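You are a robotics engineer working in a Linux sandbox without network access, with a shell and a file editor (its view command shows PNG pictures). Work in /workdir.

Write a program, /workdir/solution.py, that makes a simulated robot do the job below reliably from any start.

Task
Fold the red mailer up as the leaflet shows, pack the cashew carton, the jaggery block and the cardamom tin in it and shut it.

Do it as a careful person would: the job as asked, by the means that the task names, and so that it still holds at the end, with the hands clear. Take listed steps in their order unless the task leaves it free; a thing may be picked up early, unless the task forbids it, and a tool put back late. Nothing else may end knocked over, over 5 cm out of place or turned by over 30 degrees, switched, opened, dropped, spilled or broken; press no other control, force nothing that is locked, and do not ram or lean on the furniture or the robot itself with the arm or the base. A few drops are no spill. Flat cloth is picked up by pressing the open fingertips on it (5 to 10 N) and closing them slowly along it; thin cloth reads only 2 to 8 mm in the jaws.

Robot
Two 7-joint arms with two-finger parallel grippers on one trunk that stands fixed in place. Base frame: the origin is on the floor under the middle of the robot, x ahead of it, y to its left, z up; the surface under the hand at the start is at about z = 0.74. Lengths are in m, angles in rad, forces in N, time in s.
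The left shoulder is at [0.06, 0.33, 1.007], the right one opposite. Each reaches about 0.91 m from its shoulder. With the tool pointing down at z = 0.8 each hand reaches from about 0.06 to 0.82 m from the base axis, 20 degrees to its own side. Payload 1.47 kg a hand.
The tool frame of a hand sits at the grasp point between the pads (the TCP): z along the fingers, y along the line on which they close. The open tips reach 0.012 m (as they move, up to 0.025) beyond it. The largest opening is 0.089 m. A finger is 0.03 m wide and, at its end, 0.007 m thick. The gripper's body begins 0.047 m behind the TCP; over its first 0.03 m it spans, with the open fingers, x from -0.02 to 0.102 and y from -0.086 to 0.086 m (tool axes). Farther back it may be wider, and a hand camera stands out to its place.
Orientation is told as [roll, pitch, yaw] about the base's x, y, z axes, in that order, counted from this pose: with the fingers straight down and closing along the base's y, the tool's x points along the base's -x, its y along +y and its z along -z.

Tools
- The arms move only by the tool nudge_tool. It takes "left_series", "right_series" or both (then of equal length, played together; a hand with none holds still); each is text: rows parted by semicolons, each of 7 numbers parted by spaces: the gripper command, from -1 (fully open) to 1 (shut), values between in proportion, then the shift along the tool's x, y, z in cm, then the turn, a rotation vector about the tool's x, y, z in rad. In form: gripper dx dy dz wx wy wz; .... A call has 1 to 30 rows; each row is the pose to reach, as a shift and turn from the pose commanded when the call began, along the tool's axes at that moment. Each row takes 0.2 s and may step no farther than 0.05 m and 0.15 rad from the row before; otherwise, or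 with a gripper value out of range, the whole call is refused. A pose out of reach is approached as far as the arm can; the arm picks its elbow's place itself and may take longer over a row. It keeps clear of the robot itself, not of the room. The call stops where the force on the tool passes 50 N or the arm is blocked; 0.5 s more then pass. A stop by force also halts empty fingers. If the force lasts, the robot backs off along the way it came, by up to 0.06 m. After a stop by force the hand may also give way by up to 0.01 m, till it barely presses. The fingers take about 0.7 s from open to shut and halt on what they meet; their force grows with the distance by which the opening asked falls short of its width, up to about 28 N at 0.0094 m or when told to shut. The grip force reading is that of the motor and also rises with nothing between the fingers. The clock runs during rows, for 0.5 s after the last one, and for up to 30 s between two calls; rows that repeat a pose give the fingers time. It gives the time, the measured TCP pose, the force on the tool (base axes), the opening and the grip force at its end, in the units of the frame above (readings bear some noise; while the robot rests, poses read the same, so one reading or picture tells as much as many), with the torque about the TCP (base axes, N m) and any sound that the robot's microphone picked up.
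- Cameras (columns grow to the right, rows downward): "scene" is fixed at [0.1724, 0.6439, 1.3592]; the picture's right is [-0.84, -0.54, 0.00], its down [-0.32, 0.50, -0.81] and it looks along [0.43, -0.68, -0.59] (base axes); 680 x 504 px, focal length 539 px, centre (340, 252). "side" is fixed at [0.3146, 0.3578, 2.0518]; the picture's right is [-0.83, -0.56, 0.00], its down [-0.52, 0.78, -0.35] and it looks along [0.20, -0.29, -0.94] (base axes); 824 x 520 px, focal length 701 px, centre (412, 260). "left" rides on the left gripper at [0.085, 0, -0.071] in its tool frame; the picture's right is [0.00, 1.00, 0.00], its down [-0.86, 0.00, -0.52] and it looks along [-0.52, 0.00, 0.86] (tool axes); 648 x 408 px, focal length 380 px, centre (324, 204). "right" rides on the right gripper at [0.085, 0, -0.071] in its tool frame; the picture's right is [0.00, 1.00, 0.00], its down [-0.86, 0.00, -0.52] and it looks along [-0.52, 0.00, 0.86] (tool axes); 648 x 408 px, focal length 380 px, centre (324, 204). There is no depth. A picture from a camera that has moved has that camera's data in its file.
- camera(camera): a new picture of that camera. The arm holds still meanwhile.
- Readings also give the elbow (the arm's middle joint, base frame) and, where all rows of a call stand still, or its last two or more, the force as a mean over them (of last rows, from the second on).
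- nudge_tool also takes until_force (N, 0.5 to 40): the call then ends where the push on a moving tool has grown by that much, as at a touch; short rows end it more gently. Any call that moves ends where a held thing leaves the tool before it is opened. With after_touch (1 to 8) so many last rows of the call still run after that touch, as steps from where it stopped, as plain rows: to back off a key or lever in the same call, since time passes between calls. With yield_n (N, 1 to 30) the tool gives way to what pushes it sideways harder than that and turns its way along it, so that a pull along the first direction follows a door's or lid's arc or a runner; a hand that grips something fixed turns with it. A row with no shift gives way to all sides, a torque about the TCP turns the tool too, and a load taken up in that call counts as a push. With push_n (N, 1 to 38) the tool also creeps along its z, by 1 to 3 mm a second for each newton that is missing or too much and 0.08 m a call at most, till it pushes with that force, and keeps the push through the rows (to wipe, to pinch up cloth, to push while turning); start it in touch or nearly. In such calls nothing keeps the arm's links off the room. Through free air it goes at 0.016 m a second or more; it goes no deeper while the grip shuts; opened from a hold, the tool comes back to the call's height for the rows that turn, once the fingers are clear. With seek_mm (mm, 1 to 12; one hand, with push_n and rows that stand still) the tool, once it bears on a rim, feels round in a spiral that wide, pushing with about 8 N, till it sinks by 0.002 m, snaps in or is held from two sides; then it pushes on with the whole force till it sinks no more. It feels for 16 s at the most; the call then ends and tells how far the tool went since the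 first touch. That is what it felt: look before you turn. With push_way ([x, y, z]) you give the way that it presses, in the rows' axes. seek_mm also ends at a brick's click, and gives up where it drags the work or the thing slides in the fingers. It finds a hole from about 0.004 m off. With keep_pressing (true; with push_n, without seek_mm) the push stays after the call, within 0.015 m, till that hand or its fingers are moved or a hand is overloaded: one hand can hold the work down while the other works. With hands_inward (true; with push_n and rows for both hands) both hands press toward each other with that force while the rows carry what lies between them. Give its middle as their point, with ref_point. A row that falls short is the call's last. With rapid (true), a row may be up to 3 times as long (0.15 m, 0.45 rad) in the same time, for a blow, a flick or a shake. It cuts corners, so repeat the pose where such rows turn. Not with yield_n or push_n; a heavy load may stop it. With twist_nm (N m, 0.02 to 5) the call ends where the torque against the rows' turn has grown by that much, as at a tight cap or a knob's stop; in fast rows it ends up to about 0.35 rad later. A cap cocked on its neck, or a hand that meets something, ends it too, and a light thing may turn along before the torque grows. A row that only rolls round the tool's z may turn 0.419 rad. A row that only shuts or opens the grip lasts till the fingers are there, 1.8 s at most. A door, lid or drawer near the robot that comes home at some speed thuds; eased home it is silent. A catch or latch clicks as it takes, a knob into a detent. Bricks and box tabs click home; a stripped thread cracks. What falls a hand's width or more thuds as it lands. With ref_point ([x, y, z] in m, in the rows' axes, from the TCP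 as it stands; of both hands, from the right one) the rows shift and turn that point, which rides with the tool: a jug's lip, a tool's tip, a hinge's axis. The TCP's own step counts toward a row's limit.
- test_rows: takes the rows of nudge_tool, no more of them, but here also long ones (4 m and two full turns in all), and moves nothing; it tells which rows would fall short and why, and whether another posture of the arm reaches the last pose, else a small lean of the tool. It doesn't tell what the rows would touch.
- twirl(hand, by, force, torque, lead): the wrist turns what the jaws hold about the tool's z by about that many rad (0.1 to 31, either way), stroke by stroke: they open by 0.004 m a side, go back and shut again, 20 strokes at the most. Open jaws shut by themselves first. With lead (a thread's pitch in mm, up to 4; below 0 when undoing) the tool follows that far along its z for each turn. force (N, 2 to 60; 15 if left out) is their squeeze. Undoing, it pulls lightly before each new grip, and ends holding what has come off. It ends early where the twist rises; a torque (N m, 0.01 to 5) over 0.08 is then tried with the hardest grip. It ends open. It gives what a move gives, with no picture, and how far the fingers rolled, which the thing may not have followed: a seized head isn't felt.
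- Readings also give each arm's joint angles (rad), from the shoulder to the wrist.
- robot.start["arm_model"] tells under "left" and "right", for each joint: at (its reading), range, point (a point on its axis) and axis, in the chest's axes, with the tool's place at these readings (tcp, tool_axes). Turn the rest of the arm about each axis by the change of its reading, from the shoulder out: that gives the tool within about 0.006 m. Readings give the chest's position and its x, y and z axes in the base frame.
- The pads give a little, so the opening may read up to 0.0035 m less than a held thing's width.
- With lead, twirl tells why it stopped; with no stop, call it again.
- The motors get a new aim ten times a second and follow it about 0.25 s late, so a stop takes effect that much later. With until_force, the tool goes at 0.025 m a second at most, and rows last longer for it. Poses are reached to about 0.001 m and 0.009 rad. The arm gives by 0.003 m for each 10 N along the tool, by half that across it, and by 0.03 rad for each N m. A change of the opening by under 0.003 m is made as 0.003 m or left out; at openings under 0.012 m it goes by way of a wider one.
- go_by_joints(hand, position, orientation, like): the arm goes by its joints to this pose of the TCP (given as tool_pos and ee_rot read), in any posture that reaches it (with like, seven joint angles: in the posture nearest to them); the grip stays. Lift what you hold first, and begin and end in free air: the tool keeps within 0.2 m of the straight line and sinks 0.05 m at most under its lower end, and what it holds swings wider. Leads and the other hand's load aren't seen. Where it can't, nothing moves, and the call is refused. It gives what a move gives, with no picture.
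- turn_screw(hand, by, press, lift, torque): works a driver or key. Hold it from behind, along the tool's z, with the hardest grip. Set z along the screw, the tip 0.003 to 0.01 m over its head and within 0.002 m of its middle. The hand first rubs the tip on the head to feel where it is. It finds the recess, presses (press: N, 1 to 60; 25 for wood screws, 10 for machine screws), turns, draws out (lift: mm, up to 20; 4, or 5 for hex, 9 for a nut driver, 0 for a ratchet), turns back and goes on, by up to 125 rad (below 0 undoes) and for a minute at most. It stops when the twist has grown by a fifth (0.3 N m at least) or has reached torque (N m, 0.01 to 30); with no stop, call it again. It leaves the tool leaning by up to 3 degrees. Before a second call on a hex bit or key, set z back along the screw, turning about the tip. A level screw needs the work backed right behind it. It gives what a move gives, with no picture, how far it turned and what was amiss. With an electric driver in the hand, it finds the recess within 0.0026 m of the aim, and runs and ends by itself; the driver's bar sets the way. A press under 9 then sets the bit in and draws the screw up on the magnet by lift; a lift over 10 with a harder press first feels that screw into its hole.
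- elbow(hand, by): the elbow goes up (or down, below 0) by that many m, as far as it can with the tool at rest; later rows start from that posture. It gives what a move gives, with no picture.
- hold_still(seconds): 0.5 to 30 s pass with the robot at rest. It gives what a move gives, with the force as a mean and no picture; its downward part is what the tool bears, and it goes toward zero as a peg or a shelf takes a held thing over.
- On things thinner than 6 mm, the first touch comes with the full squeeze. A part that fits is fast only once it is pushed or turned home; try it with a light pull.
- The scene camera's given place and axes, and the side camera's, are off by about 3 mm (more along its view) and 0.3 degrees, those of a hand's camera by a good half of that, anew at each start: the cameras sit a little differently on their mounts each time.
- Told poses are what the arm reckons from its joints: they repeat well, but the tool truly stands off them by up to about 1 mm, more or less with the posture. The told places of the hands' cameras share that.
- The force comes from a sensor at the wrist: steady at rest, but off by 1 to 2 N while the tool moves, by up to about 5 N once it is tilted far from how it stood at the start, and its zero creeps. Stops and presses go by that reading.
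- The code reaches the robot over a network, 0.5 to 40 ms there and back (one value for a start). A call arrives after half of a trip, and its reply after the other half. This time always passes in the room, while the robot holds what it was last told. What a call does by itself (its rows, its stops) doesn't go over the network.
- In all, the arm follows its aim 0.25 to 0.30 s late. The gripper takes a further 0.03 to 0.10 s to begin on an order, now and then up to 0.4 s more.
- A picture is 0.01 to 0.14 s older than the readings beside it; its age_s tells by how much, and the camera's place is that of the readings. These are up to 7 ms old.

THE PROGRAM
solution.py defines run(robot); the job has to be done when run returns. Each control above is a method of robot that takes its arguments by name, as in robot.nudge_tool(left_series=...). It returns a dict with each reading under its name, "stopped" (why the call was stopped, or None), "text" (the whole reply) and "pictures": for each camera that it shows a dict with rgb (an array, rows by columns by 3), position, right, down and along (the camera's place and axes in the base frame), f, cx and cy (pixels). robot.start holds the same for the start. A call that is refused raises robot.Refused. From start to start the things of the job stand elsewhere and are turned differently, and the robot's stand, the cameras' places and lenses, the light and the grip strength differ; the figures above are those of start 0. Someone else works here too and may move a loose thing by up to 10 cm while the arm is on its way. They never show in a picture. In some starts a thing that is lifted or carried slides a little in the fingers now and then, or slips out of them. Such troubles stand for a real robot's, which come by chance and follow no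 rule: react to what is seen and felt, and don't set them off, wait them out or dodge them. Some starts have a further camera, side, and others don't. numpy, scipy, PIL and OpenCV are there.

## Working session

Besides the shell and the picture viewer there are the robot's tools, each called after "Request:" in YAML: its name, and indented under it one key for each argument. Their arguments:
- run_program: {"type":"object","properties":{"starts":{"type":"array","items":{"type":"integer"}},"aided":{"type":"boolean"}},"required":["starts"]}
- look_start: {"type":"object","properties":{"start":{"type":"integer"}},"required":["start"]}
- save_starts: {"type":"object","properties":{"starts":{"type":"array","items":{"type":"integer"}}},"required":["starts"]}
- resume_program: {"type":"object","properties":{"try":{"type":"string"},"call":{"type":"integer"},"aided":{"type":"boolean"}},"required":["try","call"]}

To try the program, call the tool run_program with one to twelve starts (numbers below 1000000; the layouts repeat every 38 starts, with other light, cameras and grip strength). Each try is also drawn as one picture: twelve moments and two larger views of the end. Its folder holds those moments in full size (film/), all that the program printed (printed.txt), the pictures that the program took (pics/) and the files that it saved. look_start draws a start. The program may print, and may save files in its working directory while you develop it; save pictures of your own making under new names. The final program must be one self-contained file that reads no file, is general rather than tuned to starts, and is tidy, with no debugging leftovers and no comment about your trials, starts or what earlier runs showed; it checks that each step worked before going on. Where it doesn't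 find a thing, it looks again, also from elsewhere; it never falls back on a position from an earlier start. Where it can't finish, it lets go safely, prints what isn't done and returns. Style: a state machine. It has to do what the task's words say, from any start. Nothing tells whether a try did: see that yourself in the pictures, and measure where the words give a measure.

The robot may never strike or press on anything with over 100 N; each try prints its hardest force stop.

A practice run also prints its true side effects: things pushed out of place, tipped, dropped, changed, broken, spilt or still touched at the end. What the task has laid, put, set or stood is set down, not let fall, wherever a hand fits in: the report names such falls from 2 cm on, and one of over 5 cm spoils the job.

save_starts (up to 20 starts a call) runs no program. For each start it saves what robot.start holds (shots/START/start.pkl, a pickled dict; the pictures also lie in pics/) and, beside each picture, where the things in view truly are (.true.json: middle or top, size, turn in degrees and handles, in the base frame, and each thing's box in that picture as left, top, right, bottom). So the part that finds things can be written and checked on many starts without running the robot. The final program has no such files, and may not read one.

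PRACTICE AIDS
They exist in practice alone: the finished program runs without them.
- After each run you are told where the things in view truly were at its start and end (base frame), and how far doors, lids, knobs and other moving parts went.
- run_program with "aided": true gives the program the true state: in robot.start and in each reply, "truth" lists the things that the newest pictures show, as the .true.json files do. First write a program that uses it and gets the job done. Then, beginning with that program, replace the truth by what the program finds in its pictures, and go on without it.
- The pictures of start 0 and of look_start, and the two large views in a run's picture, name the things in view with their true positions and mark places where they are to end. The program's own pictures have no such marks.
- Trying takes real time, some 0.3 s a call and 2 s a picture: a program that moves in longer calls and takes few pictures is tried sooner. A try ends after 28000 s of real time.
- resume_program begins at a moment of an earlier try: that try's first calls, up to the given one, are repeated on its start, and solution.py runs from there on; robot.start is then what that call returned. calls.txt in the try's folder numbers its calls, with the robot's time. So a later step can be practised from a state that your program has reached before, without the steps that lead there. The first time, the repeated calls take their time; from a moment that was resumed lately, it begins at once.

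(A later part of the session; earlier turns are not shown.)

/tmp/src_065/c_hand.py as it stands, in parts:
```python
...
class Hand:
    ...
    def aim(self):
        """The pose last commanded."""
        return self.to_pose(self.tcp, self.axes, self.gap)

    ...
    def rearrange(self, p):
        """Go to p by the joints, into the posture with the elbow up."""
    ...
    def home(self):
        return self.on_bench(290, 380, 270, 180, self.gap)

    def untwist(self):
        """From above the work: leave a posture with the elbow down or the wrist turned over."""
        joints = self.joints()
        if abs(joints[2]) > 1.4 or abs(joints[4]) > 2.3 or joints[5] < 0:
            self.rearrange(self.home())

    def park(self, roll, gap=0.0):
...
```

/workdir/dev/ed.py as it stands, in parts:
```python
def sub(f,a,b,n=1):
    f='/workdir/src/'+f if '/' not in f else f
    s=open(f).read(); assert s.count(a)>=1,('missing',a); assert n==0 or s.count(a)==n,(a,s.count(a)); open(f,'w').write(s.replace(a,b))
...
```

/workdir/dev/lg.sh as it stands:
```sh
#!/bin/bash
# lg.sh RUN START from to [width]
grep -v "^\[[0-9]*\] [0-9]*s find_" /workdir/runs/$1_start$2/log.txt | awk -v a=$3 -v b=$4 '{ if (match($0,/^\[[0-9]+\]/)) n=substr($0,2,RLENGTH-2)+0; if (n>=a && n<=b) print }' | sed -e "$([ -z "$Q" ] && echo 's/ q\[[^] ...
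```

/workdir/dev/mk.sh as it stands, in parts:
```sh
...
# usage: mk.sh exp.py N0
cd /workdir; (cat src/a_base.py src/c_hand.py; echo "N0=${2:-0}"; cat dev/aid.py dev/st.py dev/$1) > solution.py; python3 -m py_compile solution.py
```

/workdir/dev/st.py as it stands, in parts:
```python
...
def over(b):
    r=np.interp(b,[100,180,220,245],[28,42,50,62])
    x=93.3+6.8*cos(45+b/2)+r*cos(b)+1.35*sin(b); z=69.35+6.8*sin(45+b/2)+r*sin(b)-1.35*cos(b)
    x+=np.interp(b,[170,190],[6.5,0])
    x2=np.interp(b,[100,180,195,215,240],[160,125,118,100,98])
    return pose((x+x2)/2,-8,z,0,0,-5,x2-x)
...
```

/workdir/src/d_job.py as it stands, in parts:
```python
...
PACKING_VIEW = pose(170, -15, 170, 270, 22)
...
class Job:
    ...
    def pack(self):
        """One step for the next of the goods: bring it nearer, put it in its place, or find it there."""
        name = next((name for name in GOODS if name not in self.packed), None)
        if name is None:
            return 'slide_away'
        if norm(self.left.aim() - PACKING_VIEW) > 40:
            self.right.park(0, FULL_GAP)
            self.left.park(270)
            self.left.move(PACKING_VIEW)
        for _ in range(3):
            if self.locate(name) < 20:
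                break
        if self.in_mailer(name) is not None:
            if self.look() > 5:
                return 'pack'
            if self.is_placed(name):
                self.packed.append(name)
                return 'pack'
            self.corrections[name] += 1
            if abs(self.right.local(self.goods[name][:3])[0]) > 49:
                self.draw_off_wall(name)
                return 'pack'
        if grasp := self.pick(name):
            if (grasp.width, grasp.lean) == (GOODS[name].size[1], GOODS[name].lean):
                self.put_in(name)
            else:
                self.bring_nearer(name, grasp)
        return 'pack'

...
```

```bash
cd /workdir && Q=1 dev/lg.sh 069 23 50 78 260 | grep -v views; echo; Q=1 dev/lg.sh 069 28 298 380 250 | grep -v "views<views"
```

```text
  look48 s342 at[-143 504 3] d[ 0.1 0.2 -0. ] F1 B1 L-1 e[ 0.4 -0.8 -0.1]
[53] 100s raise_front r[60. 22.2 34.][180 28 0] F[0.2 0.2 0.1] w0.0 q[-0. 0.7 0.7 1.9 -0. 0.4 0.5] m[0 1 0]
[54] 101s hold_down<raise_front r[60.1 22.1 8.4][180 28 0] F[0. 0.2 0.3] w0.0 q[0. 0.8 0.7 1.9 -0.1 0.4 0.5] m[0 1 0]
[55] 102s touch<hold_down r[60.2 22.5 4.][180 28 0] F[0.2 0.1 1.2] w0.0 q[0. 0.8 0.7 1.9 -0.1 0.4 0.5] TOUCH m[-1 1 0]
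[56] 104s push<hold_down r[60.2 22.4 2.2][180 29 -1] F[2. -2.1 37.7] w0.0 q[-0. 0.8 0.7 1.9 -0. 0.3 0.4] m[-1 1 0]
  look56 s253 at[-143 504 3] d[-0. -0.1 0. ] F1 B1 L-1 e[ 0.6 -1. -0.1]
[61] 111s stroke<pry l[-27.1 -149.5 16.3][180 0 0] F[0.2 -0.1 0.4] w0.0 q[0.2 0.1 0.4 2.6 -0. 0.5 0.7] m[-1 1 0]
[62] 112s stroke<pry l[-28. -149.8 6.4][180 0 0] F[0.5 0.2 0.4] w0.0 q[0.2 0.1 0.4 2.6 -0.1 0.4 0.7] m[-1 1 0]
[63] 113s touch<stroke l[-27.8 -150.2 0.4][180 0 0] F[0.1 0.1 0.3] w0.0 q[0.2 0.1 0.4 2.6 -0.1 0.4 0.8] TOUCH m[-1 1 0]
[64] 114s stroke<pry l[-27.5 -146. 0.2][180 0 0] F[0.2 -0.2 0.1] w0.0 q[0.2 0.1 0.4 2.6 -0.1 0.4 0.8] m[-1 1 0]
[65] 115s push<stroke l[-27.4 -140.8 0.2][180 0 1] F[1.4 -13.8 6.8] w0.0 q[0.2 0.1 0.4 2.6 -0.1 0.4 0.7] m[-1 1 0]
[66] 119s push<stroke l[-27.8 -116.6 51.8][180 0 1] F[1.5 -6.8 3.] w0.0 q[0.2 0. 0.4 2.5 -0. 0.6 0.6] m[-1 2 0] F=51
[67] 120s leave<raise_front l[-27.4 -161.9 52.3][180 0 0] F[0. 0. 0.2] w0.0 q[0.3 -0.1 0.4 2.6 0.1 0.6 0.7] m[-1 2 0] F=21
[68] 122s raise_front l[54.8 -150.5 4.][180 0 0] F[0.7 0.2 0.1] w0.0 q[0.2 -0. 0.3 2.8 0. 0.4 0.5] m[-1 2 0]
[69] 127s crease<raise_front l[54.8 -32.4 40.4][180 0 0] F[-0.8 -4.7 4.4] w0.0 q[0.1 0.2 0.2 2.4 -0.1 0.6 0.4] m[-1 2 0] F=137 lfe=-4 rfe=-4
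[70] 141s wait<crease m[-1 2 0]
[71] 144s crease<raise_front l[54.6 -114.5 40.6][180 0 0] F[0.6 0. 0.3] w0.0 q[0.1 -0.1 0.3 2.7 0. 0.6 0.4] m[-1 2 0] F=82 lfe=-1 rfe=-1
[72] 145s raise_front l[70.8 -9.9 210.][180 0 0] F[0.2 0. 0.4] w0.0 q[0.1 -0.1 0.2 2.1 0. 1.1 0.3] m[-1 2 0]
[73] 147s let_up<raise_front r[61.3 21.1 9.5][180 29 -1] F[0. 0.3 0.] w0.0 q[-0. 0.8 0.7 1.9 -0. 0.3 0.4] m[0 2 0]
[74] 148s raise_front r[169.3 60.1 170.5][180 10 0] F[0. 0.3 0.] w0.0 q[-0. 0.5 0.6 1.7 -0.1 1. 0.5] m[-1 2 0]
  look74 s303 at[-144 505 3] d[-0.3 0.5 -0.2] F84 B1 L-1 e[ 0.2 -1. -0.3]
## >> square_up [78] 148s

  look294 s281 at[-160 507 4] d[-0.8 -0.7 -0. ] F91 B90 L-3 e[-0.5 -0.4 -0. ]
## >> pack [298] 586s
[299] 594s travel<locate r[313.7 95.6 130.8][0 0 -8] F[-0.2 0. 0.] w89.0 q[-0.4 0.5 0.8 1.8 -0.5 0.9 -2.5] m[1 0 0]
  good299 jag [312.3 114.2 18.5] 39 e[-0.9 1.5 0.5]
[301] 596s travel<pick r[284.3 91.4 106.5][51 -17 -14] F[-0.2 0. 0.1] w73.6 q[0.1 0.5 0.5 1.8 -0.8 1. -1.4] m[1 0 0]
[302] 597s pick<pack r[298.3 104.2 60.8][51 -17 -14] F[-0.6 0. 0.2] w73.6 q[0.1 0.6 0.4 1.7 -0.8 0.9 -1.3] m[1 0 0]
  good302 jag [313.9 115.3 18.5] 37 e[0.6 2.7 0.5]
[304] 598s pick<pack r[306.8 110. 39.2][51 -17 -14] F[-0.6 -0.3 0.3] w73.6 q[0.1 0.7 0.4 1.7 -0.9 0.8 -1.3] m[1 0 0]
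[305] 600s pick<pack r[313.3 114.9 18.3][51 -17 -14] F[-0.2 -0.1 0.2] w73.6 q[0.1 0.7 0.4 1.7 -0.9 0.8 -1.3] m[1 0 0]
[306] 600s pick<pack r[313.6 115.6 18.4][51 -17 -14] F[-0.2 -0.1 0.1] w53.8 q[0.1 0.7 0.4 1.7 -0.9 0.8 -1.3] m[1 0 0]
[307] 602s pick<pack r[312.7 114.9 19.][51 -17 -14] F[-0.1 -0.2 0.2] w48.0 q[0.1 0.7 0.4 1.7 -0.9 0.8 -1.3] m[1 0 0]
[308] 603s pick<pack r[313.8 115.2 53.2][51 -17 -14] F[-0.4 -0.3 -0.7] w48.0 q[0.1 0.6 0.4 1.7 -0.8 0.9 -1.4] m[1 0 0]
[309] 605s travel<put_in r[200.2 -20.6 52.6][0 0 -22] F[0. 0.1 -0.7] w48.0 q[-0. 0.3 0.6 2.3 -1. 0.4 -1.8] m[1 0 0]
  look309 s200 at[-159 507 4] d[ 0.6 0.4 -0. ] F92 B90 L-3 e[ 0.1 0.1 -0. ]
[314] 611s put_in<pack r[116.7 -9.4 101.6][0 -4 -22] F[-0.2 -0.2 -0.2] w41.6 q[0.1 0.4 0.7 2. -0.9 0.8 -1.8] LEFTTOOL
## pack: what the hand held slipped out
[315] 612s release<let_go l[187.7 -16.8 211.8][270 22 0] F[-0.3 -0.6 -0.2] w19.8 q[-0.2 -0.1 -0. 2.2 0.4 1.2 1.2]
[316] 613s let_go l[187.9 -16.8 211.7][270 22 0] F[-0.7 -0.4 -0.5] w19.8 q[-0.2 -0.1 -0. 2.2 0.4 1.2 1.2]
[317] 614s let_go l[225.5 -40. 150.6][270 22 0] F[-0.3 -0.3 -0.3] w19.8 q[-0.3 -0.1 -0.1 2.3 0.4 1.1 1.1]
[318] 616s release<let_go r[113.9 -26.8 143.2][0 -4 -22] F[-0.3 0.1 -0.3] w61.4 q[0.1 0.3 0.8 2. -0.8 0.8 -1.9]
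[319] 616s let_go r[114.2 -26.1 149.8][0 -4 -22] F[-0.3 0. 0.] w61.4 q[0.1 0.3 0.8 2. -0.8 0.8 -1.9]
[320] 618s let_go r[223.3 -40.7 150.][0 -4 -22] F[-0.2 0. 0.1] w61.4 q[-0.2 -0. 0.8 2.3 -0.4 0.6 -2.2]
[321] 620s rearrange<take_stock l[139.1 -119.2 269.9][176 0 0] F[-0.4 -0.3 -0.1] w19.8 q[0.1 -0.5 0. 2.3 0. 1.3 0.1]
[322] 624s rearrange<take_stock r[439. -157.7 270.1][184 0 0] F[-0.1 0.1 -0.1] w61.4 q[0.1 -0.5 0. 2.4 0. 1.3 0.1]
[323] 628s take_stock l[131.6 -10.7 290.1][266 0 1] F[-0.5 -0.4 0.] w0.0 q[-0.2 -0.2 0.2 2. 0. 1.3 1.6] r[129.1 -29.3 290.3][274 0 0] F[-0.3 -0.2 -0.1] w0.0 q[0.3 0.3 0.5 1.4 -0.2 1.4 2.4]
  look323 s324 at[-160 507 4] d[-0.7 -0.7 0. ] F92 B90 L-1 e[-0.6 -0.6 0. ]
## >> pack [327] 628s
[328] 635s park<pack r[224.3 -40.2 150.4][274 0 0] F[-0.1 0.1 -0.1] w0.0 q[0.1 0.2 0.4 2. -0.1 1. 2.2] m[1 0 0]
[329] 639s park<pack r[224.1 -40.5 150.][130 0 0] F[-0.3 0.1 -0.2] w47.4 q[-0. 0.2 0.6 2. -0.1 1. -0.3] m[1 0 0]
[330] 643s park<pack r[224. -40.8 149.5][0 0 0] F[0.1 0.4 0.] w86.7 q[-0.3 0.3 0.9 2. -0.2 1. -2.5] m[1 0 0]
[331] 644s park<pack l[225.3 -39.7 150.1][266 0 1] F[0.1 -0.4 -0.1] w0.0 q[-0.2 -0.2 0.1 2.4 0. 0.9 1.4] m[1 1 0]
[332] 645s park<pack l[225.1 -39.9 150.][270 0 1] F[-0.4 -0.5 0.] w0.0 q[-0.2 -0.2 0.1 2.4 0. 0.9 1.5] m[1 1 0]
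[333] 646s pack l[170.2 -14.2 169.5][270 22 0] F[-0.4 -0.6 -0.5] w0.0 q[-0.2 -0.1 0. 2.3 0.4 1.1 1.2] m[1 1 0]
[334] 648s travel<locate r[312.4 97.8 130.9][0 0 -8] F[0.1 0.4 -0.2] w86.7 q[-0.3 0.5 0.7 1.8 -0.5 0.9 -2.6] m[1 1 0]
  good334 jag None
[336] 650s travel<locate r[312.4 73.7 268.4][0 0 0] F[0. 0.6 -0.5] w86.7 q[-0.3 0.4 0.8 1.4 -0.3 1.4 -2.7] m[1 1 0]
  good336 jag [190.4 -4.3 11.8] 146 e[ 4.6 -2.2 1.8]
[341] 652s travel<locate r[189.6 -20.6 124.7][0 0 -8] F[0. 0.3 -0.1] w86.7 q[-0.2 0.3 0.8 2. -0.4 0.8 -2.3] m[1 1 0]
  good341 jag [185. -2.2 11.8] 142 e[-0.9 -0.6 1.8]
[343] 656s travel<pick r[210.8 -22.8 101.4][128 16 -12] F[0. 0.2 0.3] w74.9 q[-0.1 0.2 0.6 2.3 0.2 0.4 -0.6] m[1 1 0]
[344] 657s pick<pack r[196.5 -12.5 54.2][128 16 -12] F[-0.2 -0.1 0.1] w74.9 q[0. 0.3 0.5 2.3 -0. 0.2 -0.5] m[1 1 0]
  good344 jag [186.4 -1.4 11.8] 52 e[0.4 0.3 1.8]
[346] 658s pick<pack r[191.7 -7.2 32.5][128 16 -12] F[-0.2 0.2 0.3] w74.9 q[0.1 0.4 0.5 2.3 -0.1 0.2 -0.5] m[1 1 0]
[347] 660s pick<pack r[186. -1.9 12.5][128 16 -12] F[-0.1 0.1 0.] w74.9 q[0.1 0.5 0.4 2.2 -0.1 0.2 -0.4] m[1 1 0]
[348] 661s pick<pack r[185.5 -2.7 11.4][128 16 -12] F[-0.3 0.1 0.2] w53.8 q[0.1 0.5 0.4 2.2 -0.1 0.2 -0.4] m[1 1 0]
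[349] 662s pick<pack r[185.9 -2.5 12.2][128 16 -12] F[-0.1 0.2 -0.6] w48.0 q[0.1 0.5 0.4 2.2 -0.1 0.2 -0.4] m[1 1 0]
[350] 664s pick<pack r[186.1 -2.8 45.8][128 16 -12] F[-0.3 0.2 -0.7] w48.0 q[0.1 0.4 0.5 2.2 -0. 0.2 -0.5] m[1 1 0]
[351] 666s travel<bring_nearer r[181.8 -20.8 46.5][90 20 0] F[-0.2 0.1 -0.8] w48.0 q[-0.3 0.5 0.8 2.1 -0. 0.5 -1.2] m[1 1 0]
[352] 666s set_down<bring_nearer r[181.6 -20.6 37.3][90 20 0] F[-0.3 0.2 -0.5] w48.0 q[-0.2 0.5 0.8 2.1 -0.1 0.5 -1.2] m[1 1 0]
[353] 669s set_down<bring_nearer r[181.2 -20.8 10.6][90 20 0] F[0. 0.1 0.1] w48.0 q[-0.2 0.6 0.7 2.1 -0.1 0.4 -1.1] TOUCH m[1 1 0]
[354] 669s set_down<bring_nearer r[181.4 -20.7 11.5][90 20 0] F[-0.1 0.4 -0.7] w48.0 q[-0.2 0.6 0.7 2.1 -0.1 0.4 -1.1] m[1 1 0]
[355] 670s set_down<bring_nearer r[181.7 -20.4 11.1][90 20 0] F[-0.1 0.2 0.1] w57.3 q[-0.2 0.6 0.7 2.1 -0.1 0.4 -1.1] m[1 1 0]
[356] 672s set_down<bring_nearer r[215.6 -21. 105.2][90 20 0] F[-0.2 0.2 0.1] w57.3 q[-0.5 0.3 0.9 2.2 0.1 0.7 -1.3] m[1 1 0]
[357] 673s park<bring_nearer r[225.9 -40. 149.1][90 20 0] F[0. 0.2 0.] w57.3 q[-0.6 0.1 1. 2.2 0.3 0.8 -1.4] m[1 1 0]
[358] 676s park<bring_nearer r[225.4 -40.4 150.1][0 0 0] F[-0.3 -0.1 0.4] w89.0 q[-0.5 0.3 1.1 2. -0.4 1. -2.4] m[1 1 0]
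## >> pack [358] 676s
[359] 677s travel<locate r[190.6 -36.6 124.3][0 0 -8] F[-0.2 0.2 0.1] w89.0 q[-0.3 0.3 1. 2.1 -0.5 0.8 -2.2] m[1 1 0]
  good359 jag [180.7 -21.6 11.8] -0 e[-0.8 -0.2 1.8]
[361] 678s travel<pick r[181.9 -56.6 99.8][0 0 -22] F[0.2 0.3 0.3] w73.6 q[-0.2 0.2 0.9 2.3 -0.8 0.5 -1.8] m[1 1 0]
[362] 679s pick<pack r[181. -38.9 53.1][0 0 -22] F[-0.1 0.2 0.2] w73.6 q[-0.1 0.4 0.8 2.3 -1.1 0.5 -1.7] m[1 1 0]
  good362 jag [180.4 -22. 11.8] -1 e[-1.1 -0.6 1.8]
[364] 680s pick<pack r[180.3 -30.5 32.1][0 0 -22] F[-0.2 0. 0.5] w73.6 q[-0.1 0.5 0.7 2.2 -1.2 0.5 -1.6] m[1 1 0]
[365] 682s pick<pack r[180.5 -22. 11.5][0 0 -22] F[-0.3 0. 0.5] w73.6 q[-0. 0.5 0.7 2.2 -1.3 0.5 -1.6] m[1 1 0]
[366] 683s pick<pack r[180.6 -22.5 11.6][0 0 -22] F[-0.2 0. 0.1] w53.8 q[-0. 0.5 0.7 2.2 -1.3 0.5 -1.6] m[1 1 0]
[367] 685s pick<pack r[180.5 -22. 11.8][0 0 -22] F[-0.1 0.2 0.2] w48.0 q[-0. 0.5 0.7 2.2 -1.3 0.5 -1.6] m[1 1 0]
[368] 686s pick<pack r[180.8 -22.9 46.][0 0 -22] F[0.1 0.3 -0.5] w48.0 q[-0.1 0.4 0.8 2.2 -1.1 0.5 -1.7] m[1 1 0]
[369] 687s travel<put_in r[200.3 -20.5 52.3][0 0 -22] F[-0.2 0.1 -0.4] w48.0 q[-0.2 0.4 0.8 2.3 -1.1 0.5 -1.7] m[1 1 0]
  look369 s201 at[-159 508 4] d[ 0.9 0.7 -0.1] F92 B90 L-3 e[ 0.3 0.1 -0.1]
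[374] 693s put_in<pack r[25.2 -5.2 102.3][0 -9 -22] F[0. 0.4 -0.2] w48.0 q[0.4 0.7 0.7 1.6 -1. 1.1 -1.7]
[375] 694s set_down<put_in r[35.3 19.6 43.3][0 -9 -22] F[-0.3 -0.2 -0.3] w48.0 q[0.4 0.8 0.7 1.5 -1.1 1. -1.7] jag[37 21 43]-2
[376] 697s set_down<put_in r[34.3 19.6 17.4][0 -9 -22] F[0.1 -0. 0.6] w48.0 q[0.4 0.9 0.7 1.5 -1.1 1. -1.7] TOUCH jag[36 21 17]-2
[377] 698s set_down<put_in r[35.4 30.2 18.][0 -9 -22] F[-0.3 0. -0.6] w48.0 q[0.4 0.9 0.7 1.5 -1.1 1. -1.7] jag[37 31 18]-2
[378] 699s set_down<put_in r[34.7 30.6 17.5][0 -9 -22] F[-0.3 -0.3 0.2] w57.3 q[0.4 0.9 0.7 1.5 -1.1 1. -1.7] jag[37 31 13]-2
[379] 700s set_down<put_in r[20.9 -7.6 109.4][0 -9 -22] F[0. 0.1 0.] w57.3 q[0.4 0.7 0.7 1.5 -1. 1.1 -1.7]
## >> pack [379] 700s
[380] 702s travel<locate r[1. -0. 171.7][0 0 -3] F[-0.4 0.1 0.1] w89.0 q[0.3 0.9 0.9 1.2 -0.7 1.3 -2.1]
```

```bash
cd /workdir && echo 26; Q=1 dev/lg.sh 069 26 300 315 300 | grep -v "views<views"; echo 27;  Q=1 dev/lg.sh 069 27 272 312 300| grep -v "views<views"; echo 28; Q=1 dev/lg.sh 069 28 202 243 200| grep -v "views<views"
```

```text
26
[300] 601s set_down<put_in r[34.4 19.9 43.1][0 -9 -22] F[0.3 0.5 -0.3] w47.9 q[-1.8 -0.7 2.5 1.9 0. 0.5 -2.4] m[0 -1 0] jag[34 21 44]-2
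[301] 604s set_down<put_in r[34.3 19.6 16.6][0 -9 -22] F[0.2 -0.2 0.3] w47.9 q[-1.8 -0.7 2.5 1.9 0. 0.5 -2.4] TOUCH m[0 -1 0] jag[34 21 17]-2
[302] 605s set_down<put_in r[35. 30.6 17.2][0 -9 -22] F[0.2 0.2 -1.1] w47.9 q[-1.8 -0.7 2.5 1.9 0. 0.5 -2.4] m[0 -1 0] jag[35 32 18]-2
[303] 606s set_down<put_in r[34.4 30.8 17.5][0 -9 -22] F[0.1 0.4 -0.3] w57.1 q[-1.8 -0.7 2.5 1.9 0. 0.5 -2.4] m[0 -1 0] jag[35 33 13]-2
[304] 608s set_down<put_in r[19.9 -6. 108.3][0 -9 -22] F[0.1 0.4 -0.1] w57.1 q[-1.6 -0.5 2.4 1.9 -0. 0.7 -2.3] m[0 -1 0]
## >> pack [304] 608s
[305] 609s travel<locate r[0.8 0.6 171.5][0 0 -3] F[0.2 0.5 0.] w88.7 q[-1.9 -0.5 2.6 1.5 0.3 1.1 -2.6] m[0 -1 0]
  good305 jag [35. 32.2 11.8] -2 e[-0.4 0.1 -1.2]
  look306 s274 at[-81 507 4] d[-0.4 -0.5 -0. ] F91 B91 L-4 e[-0.6 0.2 -0.1]
## >> pack [310] 609s
[311] 616s travel<locate r[357.5 39.5 135.9][0 -1 -7] F[-0.1 0.3 0.] w88.7 q[-2.9 -0.1 3.1 2.1 -0. 0.7 -3.1] !!right hand OOR: row 12 (row 12: joint 3, 7 at its end; short by 0.035 m and 0.017 rad) m[1 0 0]
## pack: the right hand cannot get there
[312] 617s release<let_go r[356.5 33.5 180.3][0 -1 -7] F[-0.2 0.3 -0.4] w88.7 q[-2.9 -0.1 3. 2.1 -0. 0.8 -3.1] m[1 0 0]
[313] 618s let_go r[356.9 33.6 180.5][0 -1 -7] F[0. 0.4 -0.2] w88.7 q[-2.9 -0.1 3. 2.1 -0. 0.8 -3.1] m[1 0 0]
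[314] 620s let_go r[225.5 -39.1 150.3][0 -1 -7] F[-0.1 0.4 -0.2] w88.7 q[-2.2 0. 2.6 2.3 -0.1 0.8 -2.7] m[1 0 0]
[315] 622s release<let_go l[186.4 -16.8 210.9][270 22 0] F[0.4 -1.3 0.1] w20.1 q[-0.7 -0.2 0.6 2.2 0.6 1.2 1.3] m[1 0 0]
27
[272] 540s set_down<put_in r[-32.4 11.5 16.2][0 8 -13] F[-0. -0.5 -0.4] w47.3 q[0.1 0.9 0.8 1.7 -1. 0.7 -1.8] m[0 -1 0] cas[-32 10 17]1
[273] 541s set_down<put_in r[-33.1 11.4 16.6][0 8 -13] F[-0. -0.2 0.] w56.8 q[0.1 0.9 0.8 1.7 -1. 0.7 -1.8] m[0 -1 0] cas[-33 10 13]1
[274] 543s set_down<put_in r[-18.4 -10.7 112.7][0 8 -13] F[0.1 -0.5 -0.2] w56.8 q[-0.1 0.7 1. 1.8 -0.8 0.8 -1.9] m[0 -1 0]
## >> pack [274] 543s
[275] 544s travel<locate r[-1.3 -0.5 171.8][0 0 -3] F[0.2 -0.1 -0.1] w88.8 q[0. 0.7 1. 1.5 -0.7 1.2 -2.1] m[0 -1 0]
  good275 cas [-34.9 11.9 11.8] 91 e[-1.8 2.1 -1.2]
  look276 s281 at[-81 514 4] d[-0.2 -0.3 0. ] F90 B90 L-1 e[-0.4 0.2 -0. ]
## >> pack [280] 544s
[281] 551s travel<locate r[433.6 -91.4 134.3][0 0 -8] F[0.2 0.1 -0.2] w88.8 q[-1.9 0.7 1.9 2.5 -0.8 0.9 -2.7]
  good281 jag [431.3 -72. 18.5] 28 e[-1.3 1.8 0.5]
[283] 554s travel<pick r[399. -88.5 105.2][62 -19 -10] F[0.5 0.3 0.4] w73.6 q[-2. 0.3 2.2 2.6 -0.9 0.8 -1.3]
[284] 556s pick<pack r[415.6 -79.2 59.8][62 -19 -10] F[0.8 -0.1 0.3] w73.6 q[-2. 0. 2.1 2.6 -0.8 0.5 -1.4]
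  good284 jag [435. -71.5 18.5] 29 e[2.4 2.6 0.5]
[286] 557s pick<pack r[426.8 -74.8 38.3][62 -19 -10] F[0.8 0. 0.3] w73.6 q[-2.1 -0.1 2.1 2.6 -0.7 0.4 -1.4]
[287] 559s pick<pack r[433.8 -70.3 17.5][62 -19 -10] F[0.7 -0. 0.] w73.6 q[-2.1 -0.2 2.2 2.6 -0.6 0.3 -1.5]
[288] 560s pick<pack r[434. -70.6 17.3][62 -19 -10] F[0.8 0. 0.4] w53.5 q[-2.1 -0.2 2.2 2.6 -0.6 0.3 -1.5]
[289] 561s pick<pack r[433.5 -70.1 18.2][62 -19 -10] F[0.9 0. 0.4] w47.9 q[-2.1 -0.2 2.2 2.6 -0.6 0.3 -1.5]
[290] 562s pick<pack r[433.4 -70.5 52.4][62 -19 -10] F[1.1 -0.2 -0.6] w47.9 q[-2. -0. 2. 2.6 -0.7 0.5 -1.4]
[291] 564s travel<put_in r[201. -19.9 51.9][0 0 -22] F[0.9 -0.5 -0.7] w47.9 q[-2.1 -0.2 2.5 2.5 -0.3 0.1 -2.5]
  look291 s218 at[-81 514 4] d[ 0.3 0.2 -0. ] F91 B91 L-1 e[-0.1 0.5 0. ]
[296] 572s put_in<pack r[26. -4.1 102.5][0 -9 -22] F[0.7 -0.1 -0.3] w47.9 q[-1.8 -0.5 2.6 1.9 -0.2 0.7 -2.2] m[0 -1 0]
[297] 573s set_down<put_in r[36.3 20.9 42.5][0 -9 -22] F[0.6 -0.3 -0.3] w47.9 q[-1.9 -0.6 2.7 1.9 -0.2 0.5 -2.2] m[0 -1 0] jag[35 18 43]-2
[298] 576s set_down<put_in r[36.6 22. 16.3][0 -9 -22] F[0.8 0. 0.2] w47.9 q[-1.9 -0.7 2.7 1.9 -0.2 0.5 -2.2] TOUCH m[0 -1 0] jag[36 19 17]-2
[299] 578s set_down<put_in r[35.5 31.7 16.6][0 -9 -22] F[0.7 -0.2 -0.2] w47.9 q[-2. -0.7 2.7 1.8 -0.2 0.5 -2.2] m[0 -1 0] jag[35 29 17]-2
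[300] 578s set_down<put_in r[36.2 32.2 16.2][0 -9 -22] F[0.6 -0.2 0.4] w57.1 q[-2. -0.7 2.7 1.8 -0.2 0.5 -2.2] m[0 -1 0] jag[35 29 13]-2
[301] 580s set_down<put_in r[21.3 -5.7 108.][0 -9 -22] F[0.6 -0.3 0.4] w57.1 q[-1.8 -0.5 2.6 1.9 -0.2 0.7 -2.2] m[0 -1 0]
## >> pack [301] 580s
[302] 581s travel<locate r[-0.3 -1.1 171.1][0 0 -3] F[0.3 -0. 0.1] w88.8 q[-2.1 -0.5 2.7 1.5 0.2 1.1 -2.6]
  good302 jag [35.1 31.1 11.8] 89 e[-0.1 2.8 -1.2]
  look303 s275 at[-82 514 4] d[-0.4 -0.2 0.1] F90 B91 L-1 e[-0.6 0.3 0.1]
## >> pack [307] 581s
[308] 589s travel<locate r[347.9 73.4 132.][1 -1 -7] F[0.4 0.2 0.] w88.8 q[-2.9 -0.3 3.1 2. 0. 0.8 -3.1] !!right hand OOR: row 14 (row 14: joint 3, 7 at its end; short by 0.012 m and 0.017 rad) m[1 0 0]
## pack: the right hand cannot get there
[309] 591s release<let_go l[185.6 -15.6 211.3][270 22 0] F[-0.2 -1.3 -0.6] w19.9 q[-0.8 -0.2 0.7 2.2 0.6 1.2 1.3] m[1 0 0]
[310] 592s let_go l[185.6 -15.7 211.4][270 22 0] F[-0.2 -1.1 -0.6] w19.9 q[-0.8 -0.2 0.7 2.2 0.6 1.2 1.3] m[1 0 0]
[311] 593s let_go l[224.6 -40.1 150.1][270 22 0] F[-0.4 -1.1 -0.5] w19.9 q[-0.8 -0.2 0.7 2.4 0.6 1. 1.1] m[1 0 0]
[312] 594s release<let_go r[347.1 66.7 177.1][1 -1 -8] F[0.3 -0.1 0.1] w88.8 q[-2.9 -0.2 3. 1.9 0. 0.9 -3.1] m[1 0 0]
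28
  look198 s290 at[-142 508 0] d[-0.7 1.8 -1.1] F92 B89 L-2 rO88 e[-0.7 0.3 0.3]
## >> slide_over [202] 427s
[203] 434s park<slide_over l[225.6 -41. 150.7][271 25 -1] F[-0.2 -0.6 -0.5] w0.0 q[-1. -0.1 0.7 2.3 0.5 1.1 1.] m[1 0 0]
[204] 437s park<slide_over l[225.5 -40.6 150.6][180 0 0] F[0.1 -0.4 -0.5] w0.0 q[-0.9 -0.2 0.8 2.3 0.2 0.9 -0.2] m[1 0 0]
[205] 438s park<hold_right_wall r[224.5 -38.9 150.5][-1 0 -8] F[-0.3 0.3 -0.2] w0.0 q[-0.5 0. 1.1 2.2 -0.1 0.8 -2.5] m[1 0 0]
[206] 439s park<hold_right_wall r[224.3 -39.5 150.7][0 0 0] F[-0.1 0.3 -0.3] w40.3 q[-0.5 0.2 1.1 2.1 -0.2 1. -2.4] m[1 0 0]
[207] 441s hold_right_wall<slide_over r[90. -7.2 100.7][0 0 -5] F[-0.2 0.1 -0.4] w40.3 q[0. 0.6 0.9 1.8 -0.6 1. -2.] m[1 0 0]
[208] 444s pinch<hold_right_wall r[90.2 -6.9 36.1][0 0 -5] F[-0.3 0.3 -0.4] w9.6 q[0.1 0.7 0.8 1.8 -0.7 0.9 -2.] m[1 0 0]
[209] 446s carry<slide_over r[72.5 -2. 35.2][-4 0 -5] F[0. 0.5 -0.4] w9.6 q[0.1 0.8 0.8 1.7 -0.7 0.9 -2.] m[-17 0 3]
  look209 s207 at[-159 508 4] d[ 0.5 -0.6 -0. ] F92 B88 L-0 e[-0.5 -0.2 0.2]
## >> close_left_wall [213] 446s
[214] 451s park<raise_strip l[225.5 -40.5 150.6][177 0 0] F[-0.1 -0.5 0.1] w0.0 q[-0.9 -0.2 0.7 2.4 0.2 0.9 -0.3]
[215] 454s park<raise_strip l[226.3 -40.6 150.1][90 0 0] F[0.2 -0.3 -0.1] w0.0 q[-0.7 -0.2 0.5 2.4 0.1 0.9 -1.7]
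[216] 455s stroke<pry l[258.1 -0.9 14.9][90 0 0] F[0.3 -0.5 -0.2] w0.0 q[-0.7 0.3 0.5 2.4 -0.2 0.6 -1.5] m[1 0 0]
[217] 456s stroke<pry l[257.8 -0.5 5.][90 0 0] F[0.3 -0.3 -0.1] w0.0 q[-0.7 0.3 0.5 2.4 -0.3 0.5 -1.5]
[218] 457s touch<stroke l[258.4 -1.2 0.1][90 0 0] F[0. -0.3 0.1] w0.0 q[-0.7 0.3 0.5 2.4 -0.3 0.5 -1.5] TOUCH m[1 0 0]
[219] 458s stroke<pry l[255.4 -0.3 0.1][90 0 0] F[1.6 -0.1 1.9] w0.0 q[-0.7 0.3 0.5 2.4 -0.3 0.5 -1.5]
[220] 460s push<stroke l[244.9 -0.7 0.3][91 0 0] F[7.8 -0.1 1.6] w0.0 q[-0.7 0.3 0.5 2.4 -0.3 0.5 -1.4] m[4 1 0]
[221] 463s push<stroke l[218.2 0. 52.2][90 0 0] F[6. -0.1 4.2] w0.0 q[-0.7 0.2 0.6 2.4 -0.1 0.6 -1.5] m[6 1 0] lT=13 lI=39
[222] 465s raise_strip<close_left_wall l[163.5 -0.5 50.6][90 0 0] F[2.2 -0.5 0.1] w0.0 q[-0.6 0.2 0.6 2.4 -0.2 0.7 -1.4] m[1 0 0] lO=9 lI=96
[223] 466s raise_strip<close_left_wall l[241.5 0.2 85.][90 0 0] F[0.1 -0.5 0.] w0.0 q[-0.7 0.1 0.6 2.3 -0.1 0.8 -1.6] lO=1 lT=1 lI=46
[224] 469s raise_strip<close_left_wall l[192.6 -7.9 85.3][0 0 0] F[0.3 -0.4 -0.3] w85.1 q[-0.7 0.1 0.6 2.4 -0.1 0.7 -3.1]
[225] 472s raise_strip<close_left_wall l[168.2 -7.7 30.1][0 0 0] F[-1.3 0. -0.2] w2.9 q[-0.6 0.2 0.6 2.4 -0.2 0.6 -2.9] m[-1 0 0] lO=3 lT=7 lI=80
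[226] 475s raise_strip<close_left_wall l[104.8 -7.9 100.9][0 0 -4] F[1.9 -0.6 -0.7] w2.9 q[-0.6 -0. 0.7 2.4 -0. 0.7 -2.9] m[1 1 0] tilt1 lO=80 lT=-3 lbe=89 lI=12
[227] 478s raise_strip<close_left_wall l[190.6 -59.5 170.4][0 0 0] F[0. -0.4 -0.3] w0.0 q[0.2 -0.3 -0.2 2.4 -0.1 1. -3.1] lO=36 lT=1 lI=43
  look227 s226 at[-159 508 4] d[ 0.2 -0. 0. ] F90 B89 L-1 lO35 lI45 e[-0.3 0.1 0.1]
[232] 489s roll_wall<close_left_wall l[80.7 14.8 65.7][0 0 -20] F[0.3 0.2 1.6] w60.8 q[2.2 -0.2 -2.1 2.5 -0.8 0.3 -2.2] lO=90 lT=12 lI=100
[233] 491s roll_wall<close_left_wall l[78.6 14. 20.3][0 0 -20] F[-1.7 0.1 0.9] w39.7 q[2.4 -0.3 -2.3 2.4 -1.2 0.3 -1.9] m[-1 0 0] lI=141
[234] 493s roll_wall<close_left_wall l[78.9 14.2 18.][0 0 -19] F[-2. -2.3 8.2] w32.6 q[2.4 -0.4 -2.3 2.4 -1.2 0.3 -1.9] m[-1 0 0] lfe=90 lT=17 lI=138
[235] 494s roll_wall<close_left_wall l[83.4 14.7 17.8][0 0 -20] F[-2.1 -1. 6.] w24.3 q[2.4 -0.3 -2.3 2.4 -1.3 0.3 -1.9] m[-1 0 0] lT=31 lI=132
[236] 495s roll_wall<close_left_wall l[89. 14.6 17.][0 0 -20] F[-4.1 0.5 3.6] w12.8 q[2.4 -0.3 -2.3 2.5 -1.3 0.3 -1.9] m[-1 0 0] lT=50 lI=126
[237] 496s roll_wall<close_left_wall l[90.4 14.8 16.4][0 0 -20] F[-1.4 -0.4 3.8] w9.3 q[2.4 -0.3 -2.3 2.5 -1.3 0.3 -1.9] m[-1 0 0] lT=57 lI=122
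[238] 499s press<press_tabs l[90. 14.9 14.5][0 0 -20] F[-1.2 -1.4 21.3] w9.6 q[2.4 -0.3 -2.3 2.4 -1.3 0.3 -1.8] lT=71 lI=109
[239] 500s press<press_tabs l[89.8 14.6 13.2][0 0 -20] F[-1.2 -0.1 29.3] w9.6 q[2.4 -0.4 -2.3 2.4 -1.3 0.3 -1.9] !!heard: click, click lT=81 lI=100
[240] 502s press<press_tabs l[89.1 14. 11.9][0 0 -19] F[-2.8 1. 19.6] w13.1 q[2.4 -0.4 -2.3 2.4 -1.3 0.3 -1.9] lT=88 lI=93
[241] 506s wait<press_tabs
[242] 508s roll_wall<close_left_wall l[90.8 14.1 17.8][0 0 -20] F[-0.6 -0.5 -0.6] w13.1 q[2.4 -0.3 -2.3 2.5 -1.3 0.3 -1.9] m[0 1 0]
[243] 510s roll_wall<close_left_wall l[90.5 -5. 104.2][0 0 -20] F[0.2 -0.3 0.5] w36.5 q[2.4 0.2 -2.1 2.6 0.2 0.3 -3.]
```

```bash
cd /workdir && cp -r src /tmp/src_069 && python3 - <<'E'
import sys; sys.path.insert(0,'dev')
from ed import sub
sub('src/c_hand.py','''    def untwist(self):
        """From above the work: leave a posture with the elbow down or the wrist turned over."""
        joints = self.joints()
        if abs(joints[2]) > 1.4 or abs(joints[4]) > 2.3 or joints[5] < 0:
            self.rearrange(self.home())
''','''    def is_twisted(self):
        """Whether the elbow is down or the wrist turned over."""
        joints = self.joints()
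        return abs(joints[2]) > 1.4 or abs(joints[4]) > 2.3 or joints[5] < 0

    def untwist(self):
        """From above the work: leave a twisted posture."""
        if self.is_twisted():
            self.rearrange(self.home())
''')
sub('src/d_job.py','''        if norm(self.left.aim() - PACKING_VIEW) > 40:
''','''        if norm(self.left.aim() - PACKING_VIEW) > 40 or self.right.is_twisted():
''')
E
python3 dev/mk.py final && grep -n "DEV\|truth\|open(\|pickle\|import" solution.py; python3 -m pyflakes solution.py 2>&1 | head; sed -n '/drive({hand: \[FRONT_VIEW\], self.left/,$p' solution.py; sed -n 1,60p solution.py
```

```text
1541 lines
7:import re
8:from collections import Counter, namedtuple
10:import cv2
11:import numpy as np
12:from numpy.linalg import norm
13:from scipy.linalg import block_diag
14:from scipy.ndimage import distance_transform_edt, map_coordinates
15:from scipy.optimize import minimize
16:from scipy.spatial import ConvexHull
17:from scipy.spatial.transform import Rotation
python3.13: No module named pyflakes
        drive({hand: [FRONT_VIEW], self.left: [self.left.aim() + pose(40, 30, 50), pose(170, 40, 170, 200, 20), SIDE_VIEW]})
        folds.update({'lid': 90, 'tuck': 89})
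        self.look()
        check(lowest < WALL + 7 and folds['lid'] > 79, 'the lid is not down')
        return 'done'


def run(robot):
    Job(robot).run()
"""Fold the red mailer as its leaflet shows, pack the three goods in it and shut it.

Lengths are in mm, angles in degrees and forces in N. The bench frame has x to the robot's
right, y away from it and z up from the table. The mailer's frame sits in the middle of its
base, with y toward the lid.
"""
import re
from collections import Counter, namedtuple

import cv2
import numpy as np
from numpy.linalg import norm
from scipy.linalg import block_diag
from scipy.ndimage import distance_transform_edt, map_coordinates
from scipy.optimize import minimize
from scipy.spatial import ConvexHull
from scipy.spatial.transform import Rotation

TABLE_Z = 740.0
BENCH = np.array([[0.0, -1, 0], [1, 0, 0], [0, 0, 1]])  # base axes -> bench axes
TOOL_DOWN = np.diag([-1.0, 1, -1])
UP = np.array([0.0, 0, 1])
SHOULDER = np.array([0.06, 0.33, 1.007])  # the left one, in the base frame
WRIST = 248.0  # how far behind the TCP the wrist lies
REACH = 700.0  # from shoulder to wrist
FULL_GAP = 89.0
PAD_WIDTH, PAD_THICKNESS = 30.0, 6.5
CARD = 2.7


class Failed(Exception):
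    """A step did not have its effect."""


class Stopped(Failed):
    """A move ran into something."""


def check(condition, complaint):
    if not condition:
        raise Failed(complaint)


def vec(*values):
    return np.array(values, float)


def sin(degrees):
    return np.sin(np.radians(degrees))


def cos(degrees):
    return np.cos(np.radians(degrees))


def turned(x=0.0, y=0.0, z=0.0):
    """The matrix of a rotation vector in degrees."""
    return cv2.Rodrigues(np.radians(vec(x, y, z)))[0]
```

Request:
run_program:
  starts: [1025,2052,3079,4106,5133,6160,7187,8214,9241,10268,11295,12322]

```text
start 1025: the program ran to its end; ended at 748 s after 386 calls; force stops 0; side effects: none; picture: runs/070_start1025/film.png
truly, at the start (base frame, m): red mailer middle [0.522, 0.178, 0.741], turned -98.0 degrees; cashew carton middle [0.568, -0.247, 0.758], turned 69.0 degrees; red mailer inside top [0.526, 0.177, 0.743], turned -98.0 degrees; jaggery block middle [0.658, -0.277, 0.758], turned 76.0 degrees; cardamom tin middle [0.478, -0.218, 0.758], turned 72.0 degrees; goods board middle [0.568, -0.247, 0.744], turned 72.0 degrees; red mailer right front ear middle [0.415, 0.075, 0.741], turned to -0.0 degrees (shut 90.0, open 0.0); red mailer front wall middle [0.43, 0.19, 0.741], turned to 0.0 degrees (shut 90.0, open 0.0); red mailer right outer wall middle [0.504, 0.051, 0.741], turned to -0.0 degrees (shut 90.0, open 0.0); red mailer right wall top middle [0.499, 0.014, 0.741], turned to 0.0 degrees (shut 90.0, open 0.0); red mailer right inner wall middle [0.494, -0.022, 0.741], turned to 0.0 degrees (shut 90.0, open 0.0); red mailer right back ear middle [0.597, 0.05, 0.741], turned to 0.0 degrees (shut 90.0, open 0.0); red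 mailer left front ear middle [0.447, 0.305, 0.741], turned to -0.0 degrees (shut 90.0, open 0.0); folded red t-shirt middle [0.562, -0.619, 0.771], turned -89.0 degrees; red mailer back wall middle [0.614, 0.165, 0.741], turned to -0.0 degrees (shut 90.0, open 0.0); folded teal t-shirt middle [0.565, -0.614, 0.75], turned -91.0 degrees
truly, at the end (base frame, m): red mailer middle [0.556, 0.09, 0.741], turned -86.0 degrees; red mailer left wall top middle [0.551, 0.18, 0.81], turned to 86.0 degrees (shut 90.0, open 0.0); red mailer left lid wing middle [0.552, 0.173, 0.782], turned to 89.1 degrees (shut 90.0, open 0.0); red mailer left outer wall middle [0.551, 0.184, 0.776], turned to 89.6 degrees (shut 90.0, open 0.0); red mailer left inner wall middle [0.551, 0.177, 0.777], turned to 93.4 degrees (shut 90.0, open 0.0); red mailer right wall top middle [0.562, 0.0, 0.81], turned to 86.7 degrees (shut 90.0, open 0.0); red mailer lid middle [0.557, 0.09, 0.807], turned to 91.2 degrees (shut 90.0, open 0.0); red mailer right front ear middle [0.529, -0.002, 0.775], turned to 89.5 degrees (shut 90.0, open 0.0); red mailer right lid wing middle [0.563, 0.008, 0.782], turned to 89.0 degrees (shut 90.0, open 0.0); red mailer right inner wall middle [0.562, 0.004, 0.776], turned to 92.9 degrees (shut 90.0, open 0.0); red mailer right outer wall middle [0.562, -0.003, 0.776], turned to 89.6 degrees (shut 90.0, open 0.0); red mailer tuck flap middle [0.5, 0.087, 0.774], turned to 88.5 degrees (shut 90.0, open 0.0); red mailer front wall middle [0.497, 0.087, 0.775], turned to 89.2 degrees (shut 90.0, open 0.0); red mailer back wall middle [0.615, 0.094, 0.776], turned to 91.1 degrees (shut 90.0, open 0.0); goods board middle [0.568, -0.247, 0.744], turned 72.0 degrees; blue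 napkin middle [0.742, 0.569, 0.754], its own corners [[0.764, 0.6, 0.741], [0.817, 0.548, 0.742], [0.79, 0.517, 0.749], [0.65, 0.652, 0.741]], 33% lying open
truly, parts that move: red mailer right front ear turns from 90 (shut) to 0 (open) degrees: -0 at the start, -6.6 to 153.2 on the way, 89.5 at the end; red mailer front wall turns from 90 (shut) to 0 (open) degrees: 0 at the start, 0 to 138.1 on the way, 89.2 at the end; red mailer right outer wall turns from 90 (shut) to 0 (open) degrees: -0 at the start, -0.1 to 90.4 on the way, 89.6 at the end; red mailer right wall top turns from 90 (shut) to 0 (open) degrees: 0 at the start, -2.8 to 90.7 on the way, 86.7 at the end; red mailer right inner wall turns from 90 (shut) to 0 (open) degrees: 0 at the start, 0 to 140.8 on the way, 92.9 at the end; red mailer right back ear turns from 90 (shut) to 0 (open) degrees: 0 at the start, -6.7 to 147.8 on the way, 89.5 at the end; red mailer left front ear turns from 90 (shut) to 0 (open) degrees: -0 at the start, -6.6 to 152.4 on the way, 89.5 at the end; red mailer back wall turns from 90 (shut) to 0 (open) degrees: -0 at the start, -0 to 91.1 on the way, 91.1 at the end
The mailer is folded, packed and shut.

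start 2052: the program ran to its end; ended at 734 s after 392 calls; force stops 0; side effects: none; picture: runs/070_start2052/film.png
truly, at the start (base frame, m): red mailer middle [0.497, 0.132, 0.741], turned -117.0 degrees; cashew carton middle [0.546, -0.286, 0.758], turned -115.0 degrees; red mailer inside top [0.501, 0.13, 0.743], turned -117.0 degrees; jaggery block middle [0.458, -0.25, 0.758], turned -108.0 degrees; cardamom tin middle [0.634, -0.323, 0.758], turned -112.0 degrees; red mailer right outer wall middle [0.44, 0.018, 0.741], turned to -0.0 degrees (shut 90.0, open 0.0); red mailer front wall middle [0.415, 0.174, 0.741], turned to 0.0 degrees (shut 90.0, open 0.0); red mailer right front ear middle [0.363, 0.07, 0.741], turned to -0.0 degrees (shut 90.0, open 0.0); red mailer right wall top middle [0.423, -0.015, 0.741], turned to 0.0 degrees (shut 90.0, open 0.0); red mailer back wall middle [0.58, 0.089, 0.741], turned to -0.0 degrees (shut 90.0, open 0.0); red mailer right back ear middle [0.526, -0.014, 0.741], turned to 0.0 degrees (shut 90.0, open 0.0); red mailer right inner wall middle [0.406, -0.048, 0.741], turned to 0.0 degrees (shut 90.0, open 0.0); red mailer left outer wall middle [0.555, 0.245, 0.741], turned to -0.0 degrees (shut 90.0, open 0.0); red mailer left front ear middle [0.469, 0.277, 0.741], turned to -0.0 degrees (shut 90.0, open 0.0); red mailer left back ear middle [0.632, 0.194, 0.741], turned to 0.0 degrees (shut 90.0, open 0.0); red mailer lid middle [0.662, 0.048, 0.741], turned to -0.0 degrees (shut 90.0, open 0.0)
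truly, at the end (base frame, m): red mailer middle [0.542, 0.078, 0.741], turned -86.0 degrees; red mailer left wall top middle [0.535, 0.168, 0.81], turned to 84.8 degrees (shut 90.0, open 0.0); red mailer left lid wing middle [0.537, 0.16, 0.782], turned to 89.1 degrees (shut 90.0, open 0.0); red mailer left outer wall middle [0.535, 0.171, 0.776], turned to 89.6 degrees (shut 90.0, open 0.0); red mailer left inner wall middle [0.536, 0.164, 0.777], turned to 94.6 degrees (shut 90.0, open 0.0); red mailer right wall top middle [0.548, -0.012, 0.81], turned to 83.6 degrees (shut 90.0, open 0.0); red mailer lid middle [0.542, 0.078, 0.807], turned to 91.2 degrees (shut 90.0, open 0.0); red mailer right lid wing middle [0.548, -0.004, 0.782], turned to 89.1 degrees (shut 90.0, open 0.0); red mailer right front ear middle [0.515, -0.014, 0.775], turned to 89.5 degrees (shut 90.0, open 0.0); red mailer right inner wall middle [0.548, -0.008, 0.777], turned to 95.8 degrees (shut 90.0, open 0.0); red mailer right outer wall middle [0.548, -0.015, 0.776], turned to 89.6 degrees (shut 90.0, open 0.0); red mailer back wall middle [0.6, 0.082, 0.776], turned to 91.1 degrees (shut 90.0, open 0.0); red mailer tuck flap middle [0.485, 0.074, 0.774], turned to 88.4 degrees (shut 90.0, open 0.0); red mailer front wall middle [0.482, 0.074, 0.775], turned to 89.2 degrees (shut 90.0, open 0.0); goods board middle [0.546, -0.286, 0.744], turned -112.0 degrees; blue napkin middle [0.692, 0.519, 0.754], its own corners [[0.714, 0.55, 0.741], [0.767, 0.498, 0.742], [0.74, 0.467, 0.749], [0.6, 0.602, 0.741]], 33% lying open
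truly, parts that move: red mailer right outer wall turns from 90 (shut) to 0 (open) degrees: -0 at the start, -0.2 to 90.5 on the way, 89.6 at the end; red mailer front wall turns from 90 (shut) to 0 (open) degrees: 0 at the start, 0 to 138 on the way, 89.2 at the end; red mailer right front ear turns from 90 (shut) to 0 (open) degrees: -0 at the start, -6.4 to 152.5 on the way, 89.5 at the end; red mailer right wall top turns from 90 (shut) to 0 (open) degrees: 0 at the start, -2.7 to 87.7 on the way, 83.6 at the end; red mailer back wall turns from 90 (shut) to 0 (open) degrees: -0 at the start, -0 to 91.1 on the way, 91.1 at the end; red mailer right back ear turns from 90 (shut) to 0 (open) degrees: 0 at the start, -8.2 to 150 on the way, 89.5 at the end; red mailer right inner wall turns from 90 (shut) to 0 (open) degrees: 0 at the start, 0 to 140.5 on the way, 95.8 at the end; red mailer left outer wall turns from 90 (shut) to 0 (open) degrees: -0 at the start, -0 to 90.5 on the way, 89.6 at the end
The mailer is folded, packed and shut.

start 3079: the program ran to its end; ended at 742 s after 386 calls; force stops 0; side effects: none; picture: runs/070_start3079/film.png
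truly, at the start (base frame, m): red mailer middle [0.549, 0.246, 0.741], turned -88.0 degrees; cashew carton middle [0.618, -0.102, 0.758], turned -105.0 degrees; red mailer inside top [0.553, 0.246, 0.743], turned -88.0 degrees; jaggery block middle [0.525, -0.083, 0.758], turned -98.0 degrees; cardamom tin middle [0.711, -0.121, 0.758], turned -102.0 degrees; red mailer front wall middle [0.456, 0.242, 0.741], turned to 0.0 degrees (shut 90.0, open 0.0); goods board middle [0.618, -0.102, 0.744], turned -102.0 degrees; red mailer right front ear middle [0.461, 0.126, 0.741], turned to -0.0 degrees (shut 90.0, open 0.0); red mailer left front ear middle [0.453, 0.359, 0.741], turned to -0.0 degrees (shut 90.0, open 0.0); red mailer right inner wall middle [0.556, 0.044, 0.741], turned to 0.0 degrees (shut 90.0, open 0.0); red mailer right outer wall middle [0.553, 0.118, 0.741], turned to -0.0 degrees (shut 90.0, open 0.0); red mailer right wall top middle [0.555, 0.081, 0.741], turned to 0.0 degrees (shut 90.0, open 0.0); red mailer left outer wall middle [0.544, 0.373, 0.741], turned to -0.0 degrees (shut 90.0, open 0.0); red mailer back wall middle [0.642, 0.249, 0.741], turned to -0.0 degrees (shut 90.0, open 0.0); red mailer left wall top middle [0.542, 0.411, 0.741], turned to 0.0 degrees (shut 90.0, open 0.0); red mailer right back ear middle [0.645, 0.133, 0.741], turned to 0.0 degrees (shut 90.0, open 0.0)
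truly, at the end (base frame, m): red mailer middle [0.545, 0.219, 0.741], turned -86.0 degrees; red mailer left wall top middle [0.539, 0.309, 0.81], turned to 87.3 degrees (shut 90.0, open 0.0); red mailer left lid wing middle [0.54, 0.301, 0.782], turned to 89.1 degrees (shut 90.0, open 0.0); red mailer left outer wall middle [0.538, 0.312, 0.776], turned to 89.6 degrees (shut 90.0, open 0.0); red mailer left inner wall middle [0.539, 0.305, 0.776], turned to 92.1 degrees (shut 90.0, open 0.0); red mailer right wall top middle [0.551, 0.129, 0.81], turned to 82.7 degrees (shut 90.0, open 0.0); red mailer lid middle [0.545, 0.219, 0.807], turned to 91.2 degrees (shut 90.0, open 0.0); red mailer right lid wing middle [0.552, 0.137, 0.782], turned to 89.1 degrees (shut 90.0, open 0.0); red mailer right front ear middle [0.518, 0.127, 0.775], turned to 89.5 degrees (shut 90.0, open 0.0); red mailer right inner wall middle [0.551, 0.133, 0.777], turned to 96.7 degrees (shut 90.0, open 0.0); red mailer right outer wall middle [0.552, 0.126, 0.776], turned to 89.6 degrees (shut 90.0, open 0.0); red mailer back wall middle [0.603, 0.223, 0.776], turned to 91.1 degrees (shut 90.0, open 0.0); red mailer tuck flap middle [0.489, 0.215, 0.774], turned to 88.4 degrees (shut 90.0, open 0.0); red mailer front wall middle [0.486, 0.215, 0.775], turned to 89.2 degrees (shut 90.0, open 0.0); goods board middle [0.618, -0.102, 0.744], turned -102.0 degrees; blue napkin middle [0.792, 0.669, 0.754], its own corners [[0.814, 0.7, 0.741], [0.867, 0.648, 0.742], [0.84, 0.617, 0.749], [0.7, 0.752, 0.741]], 33% lying open
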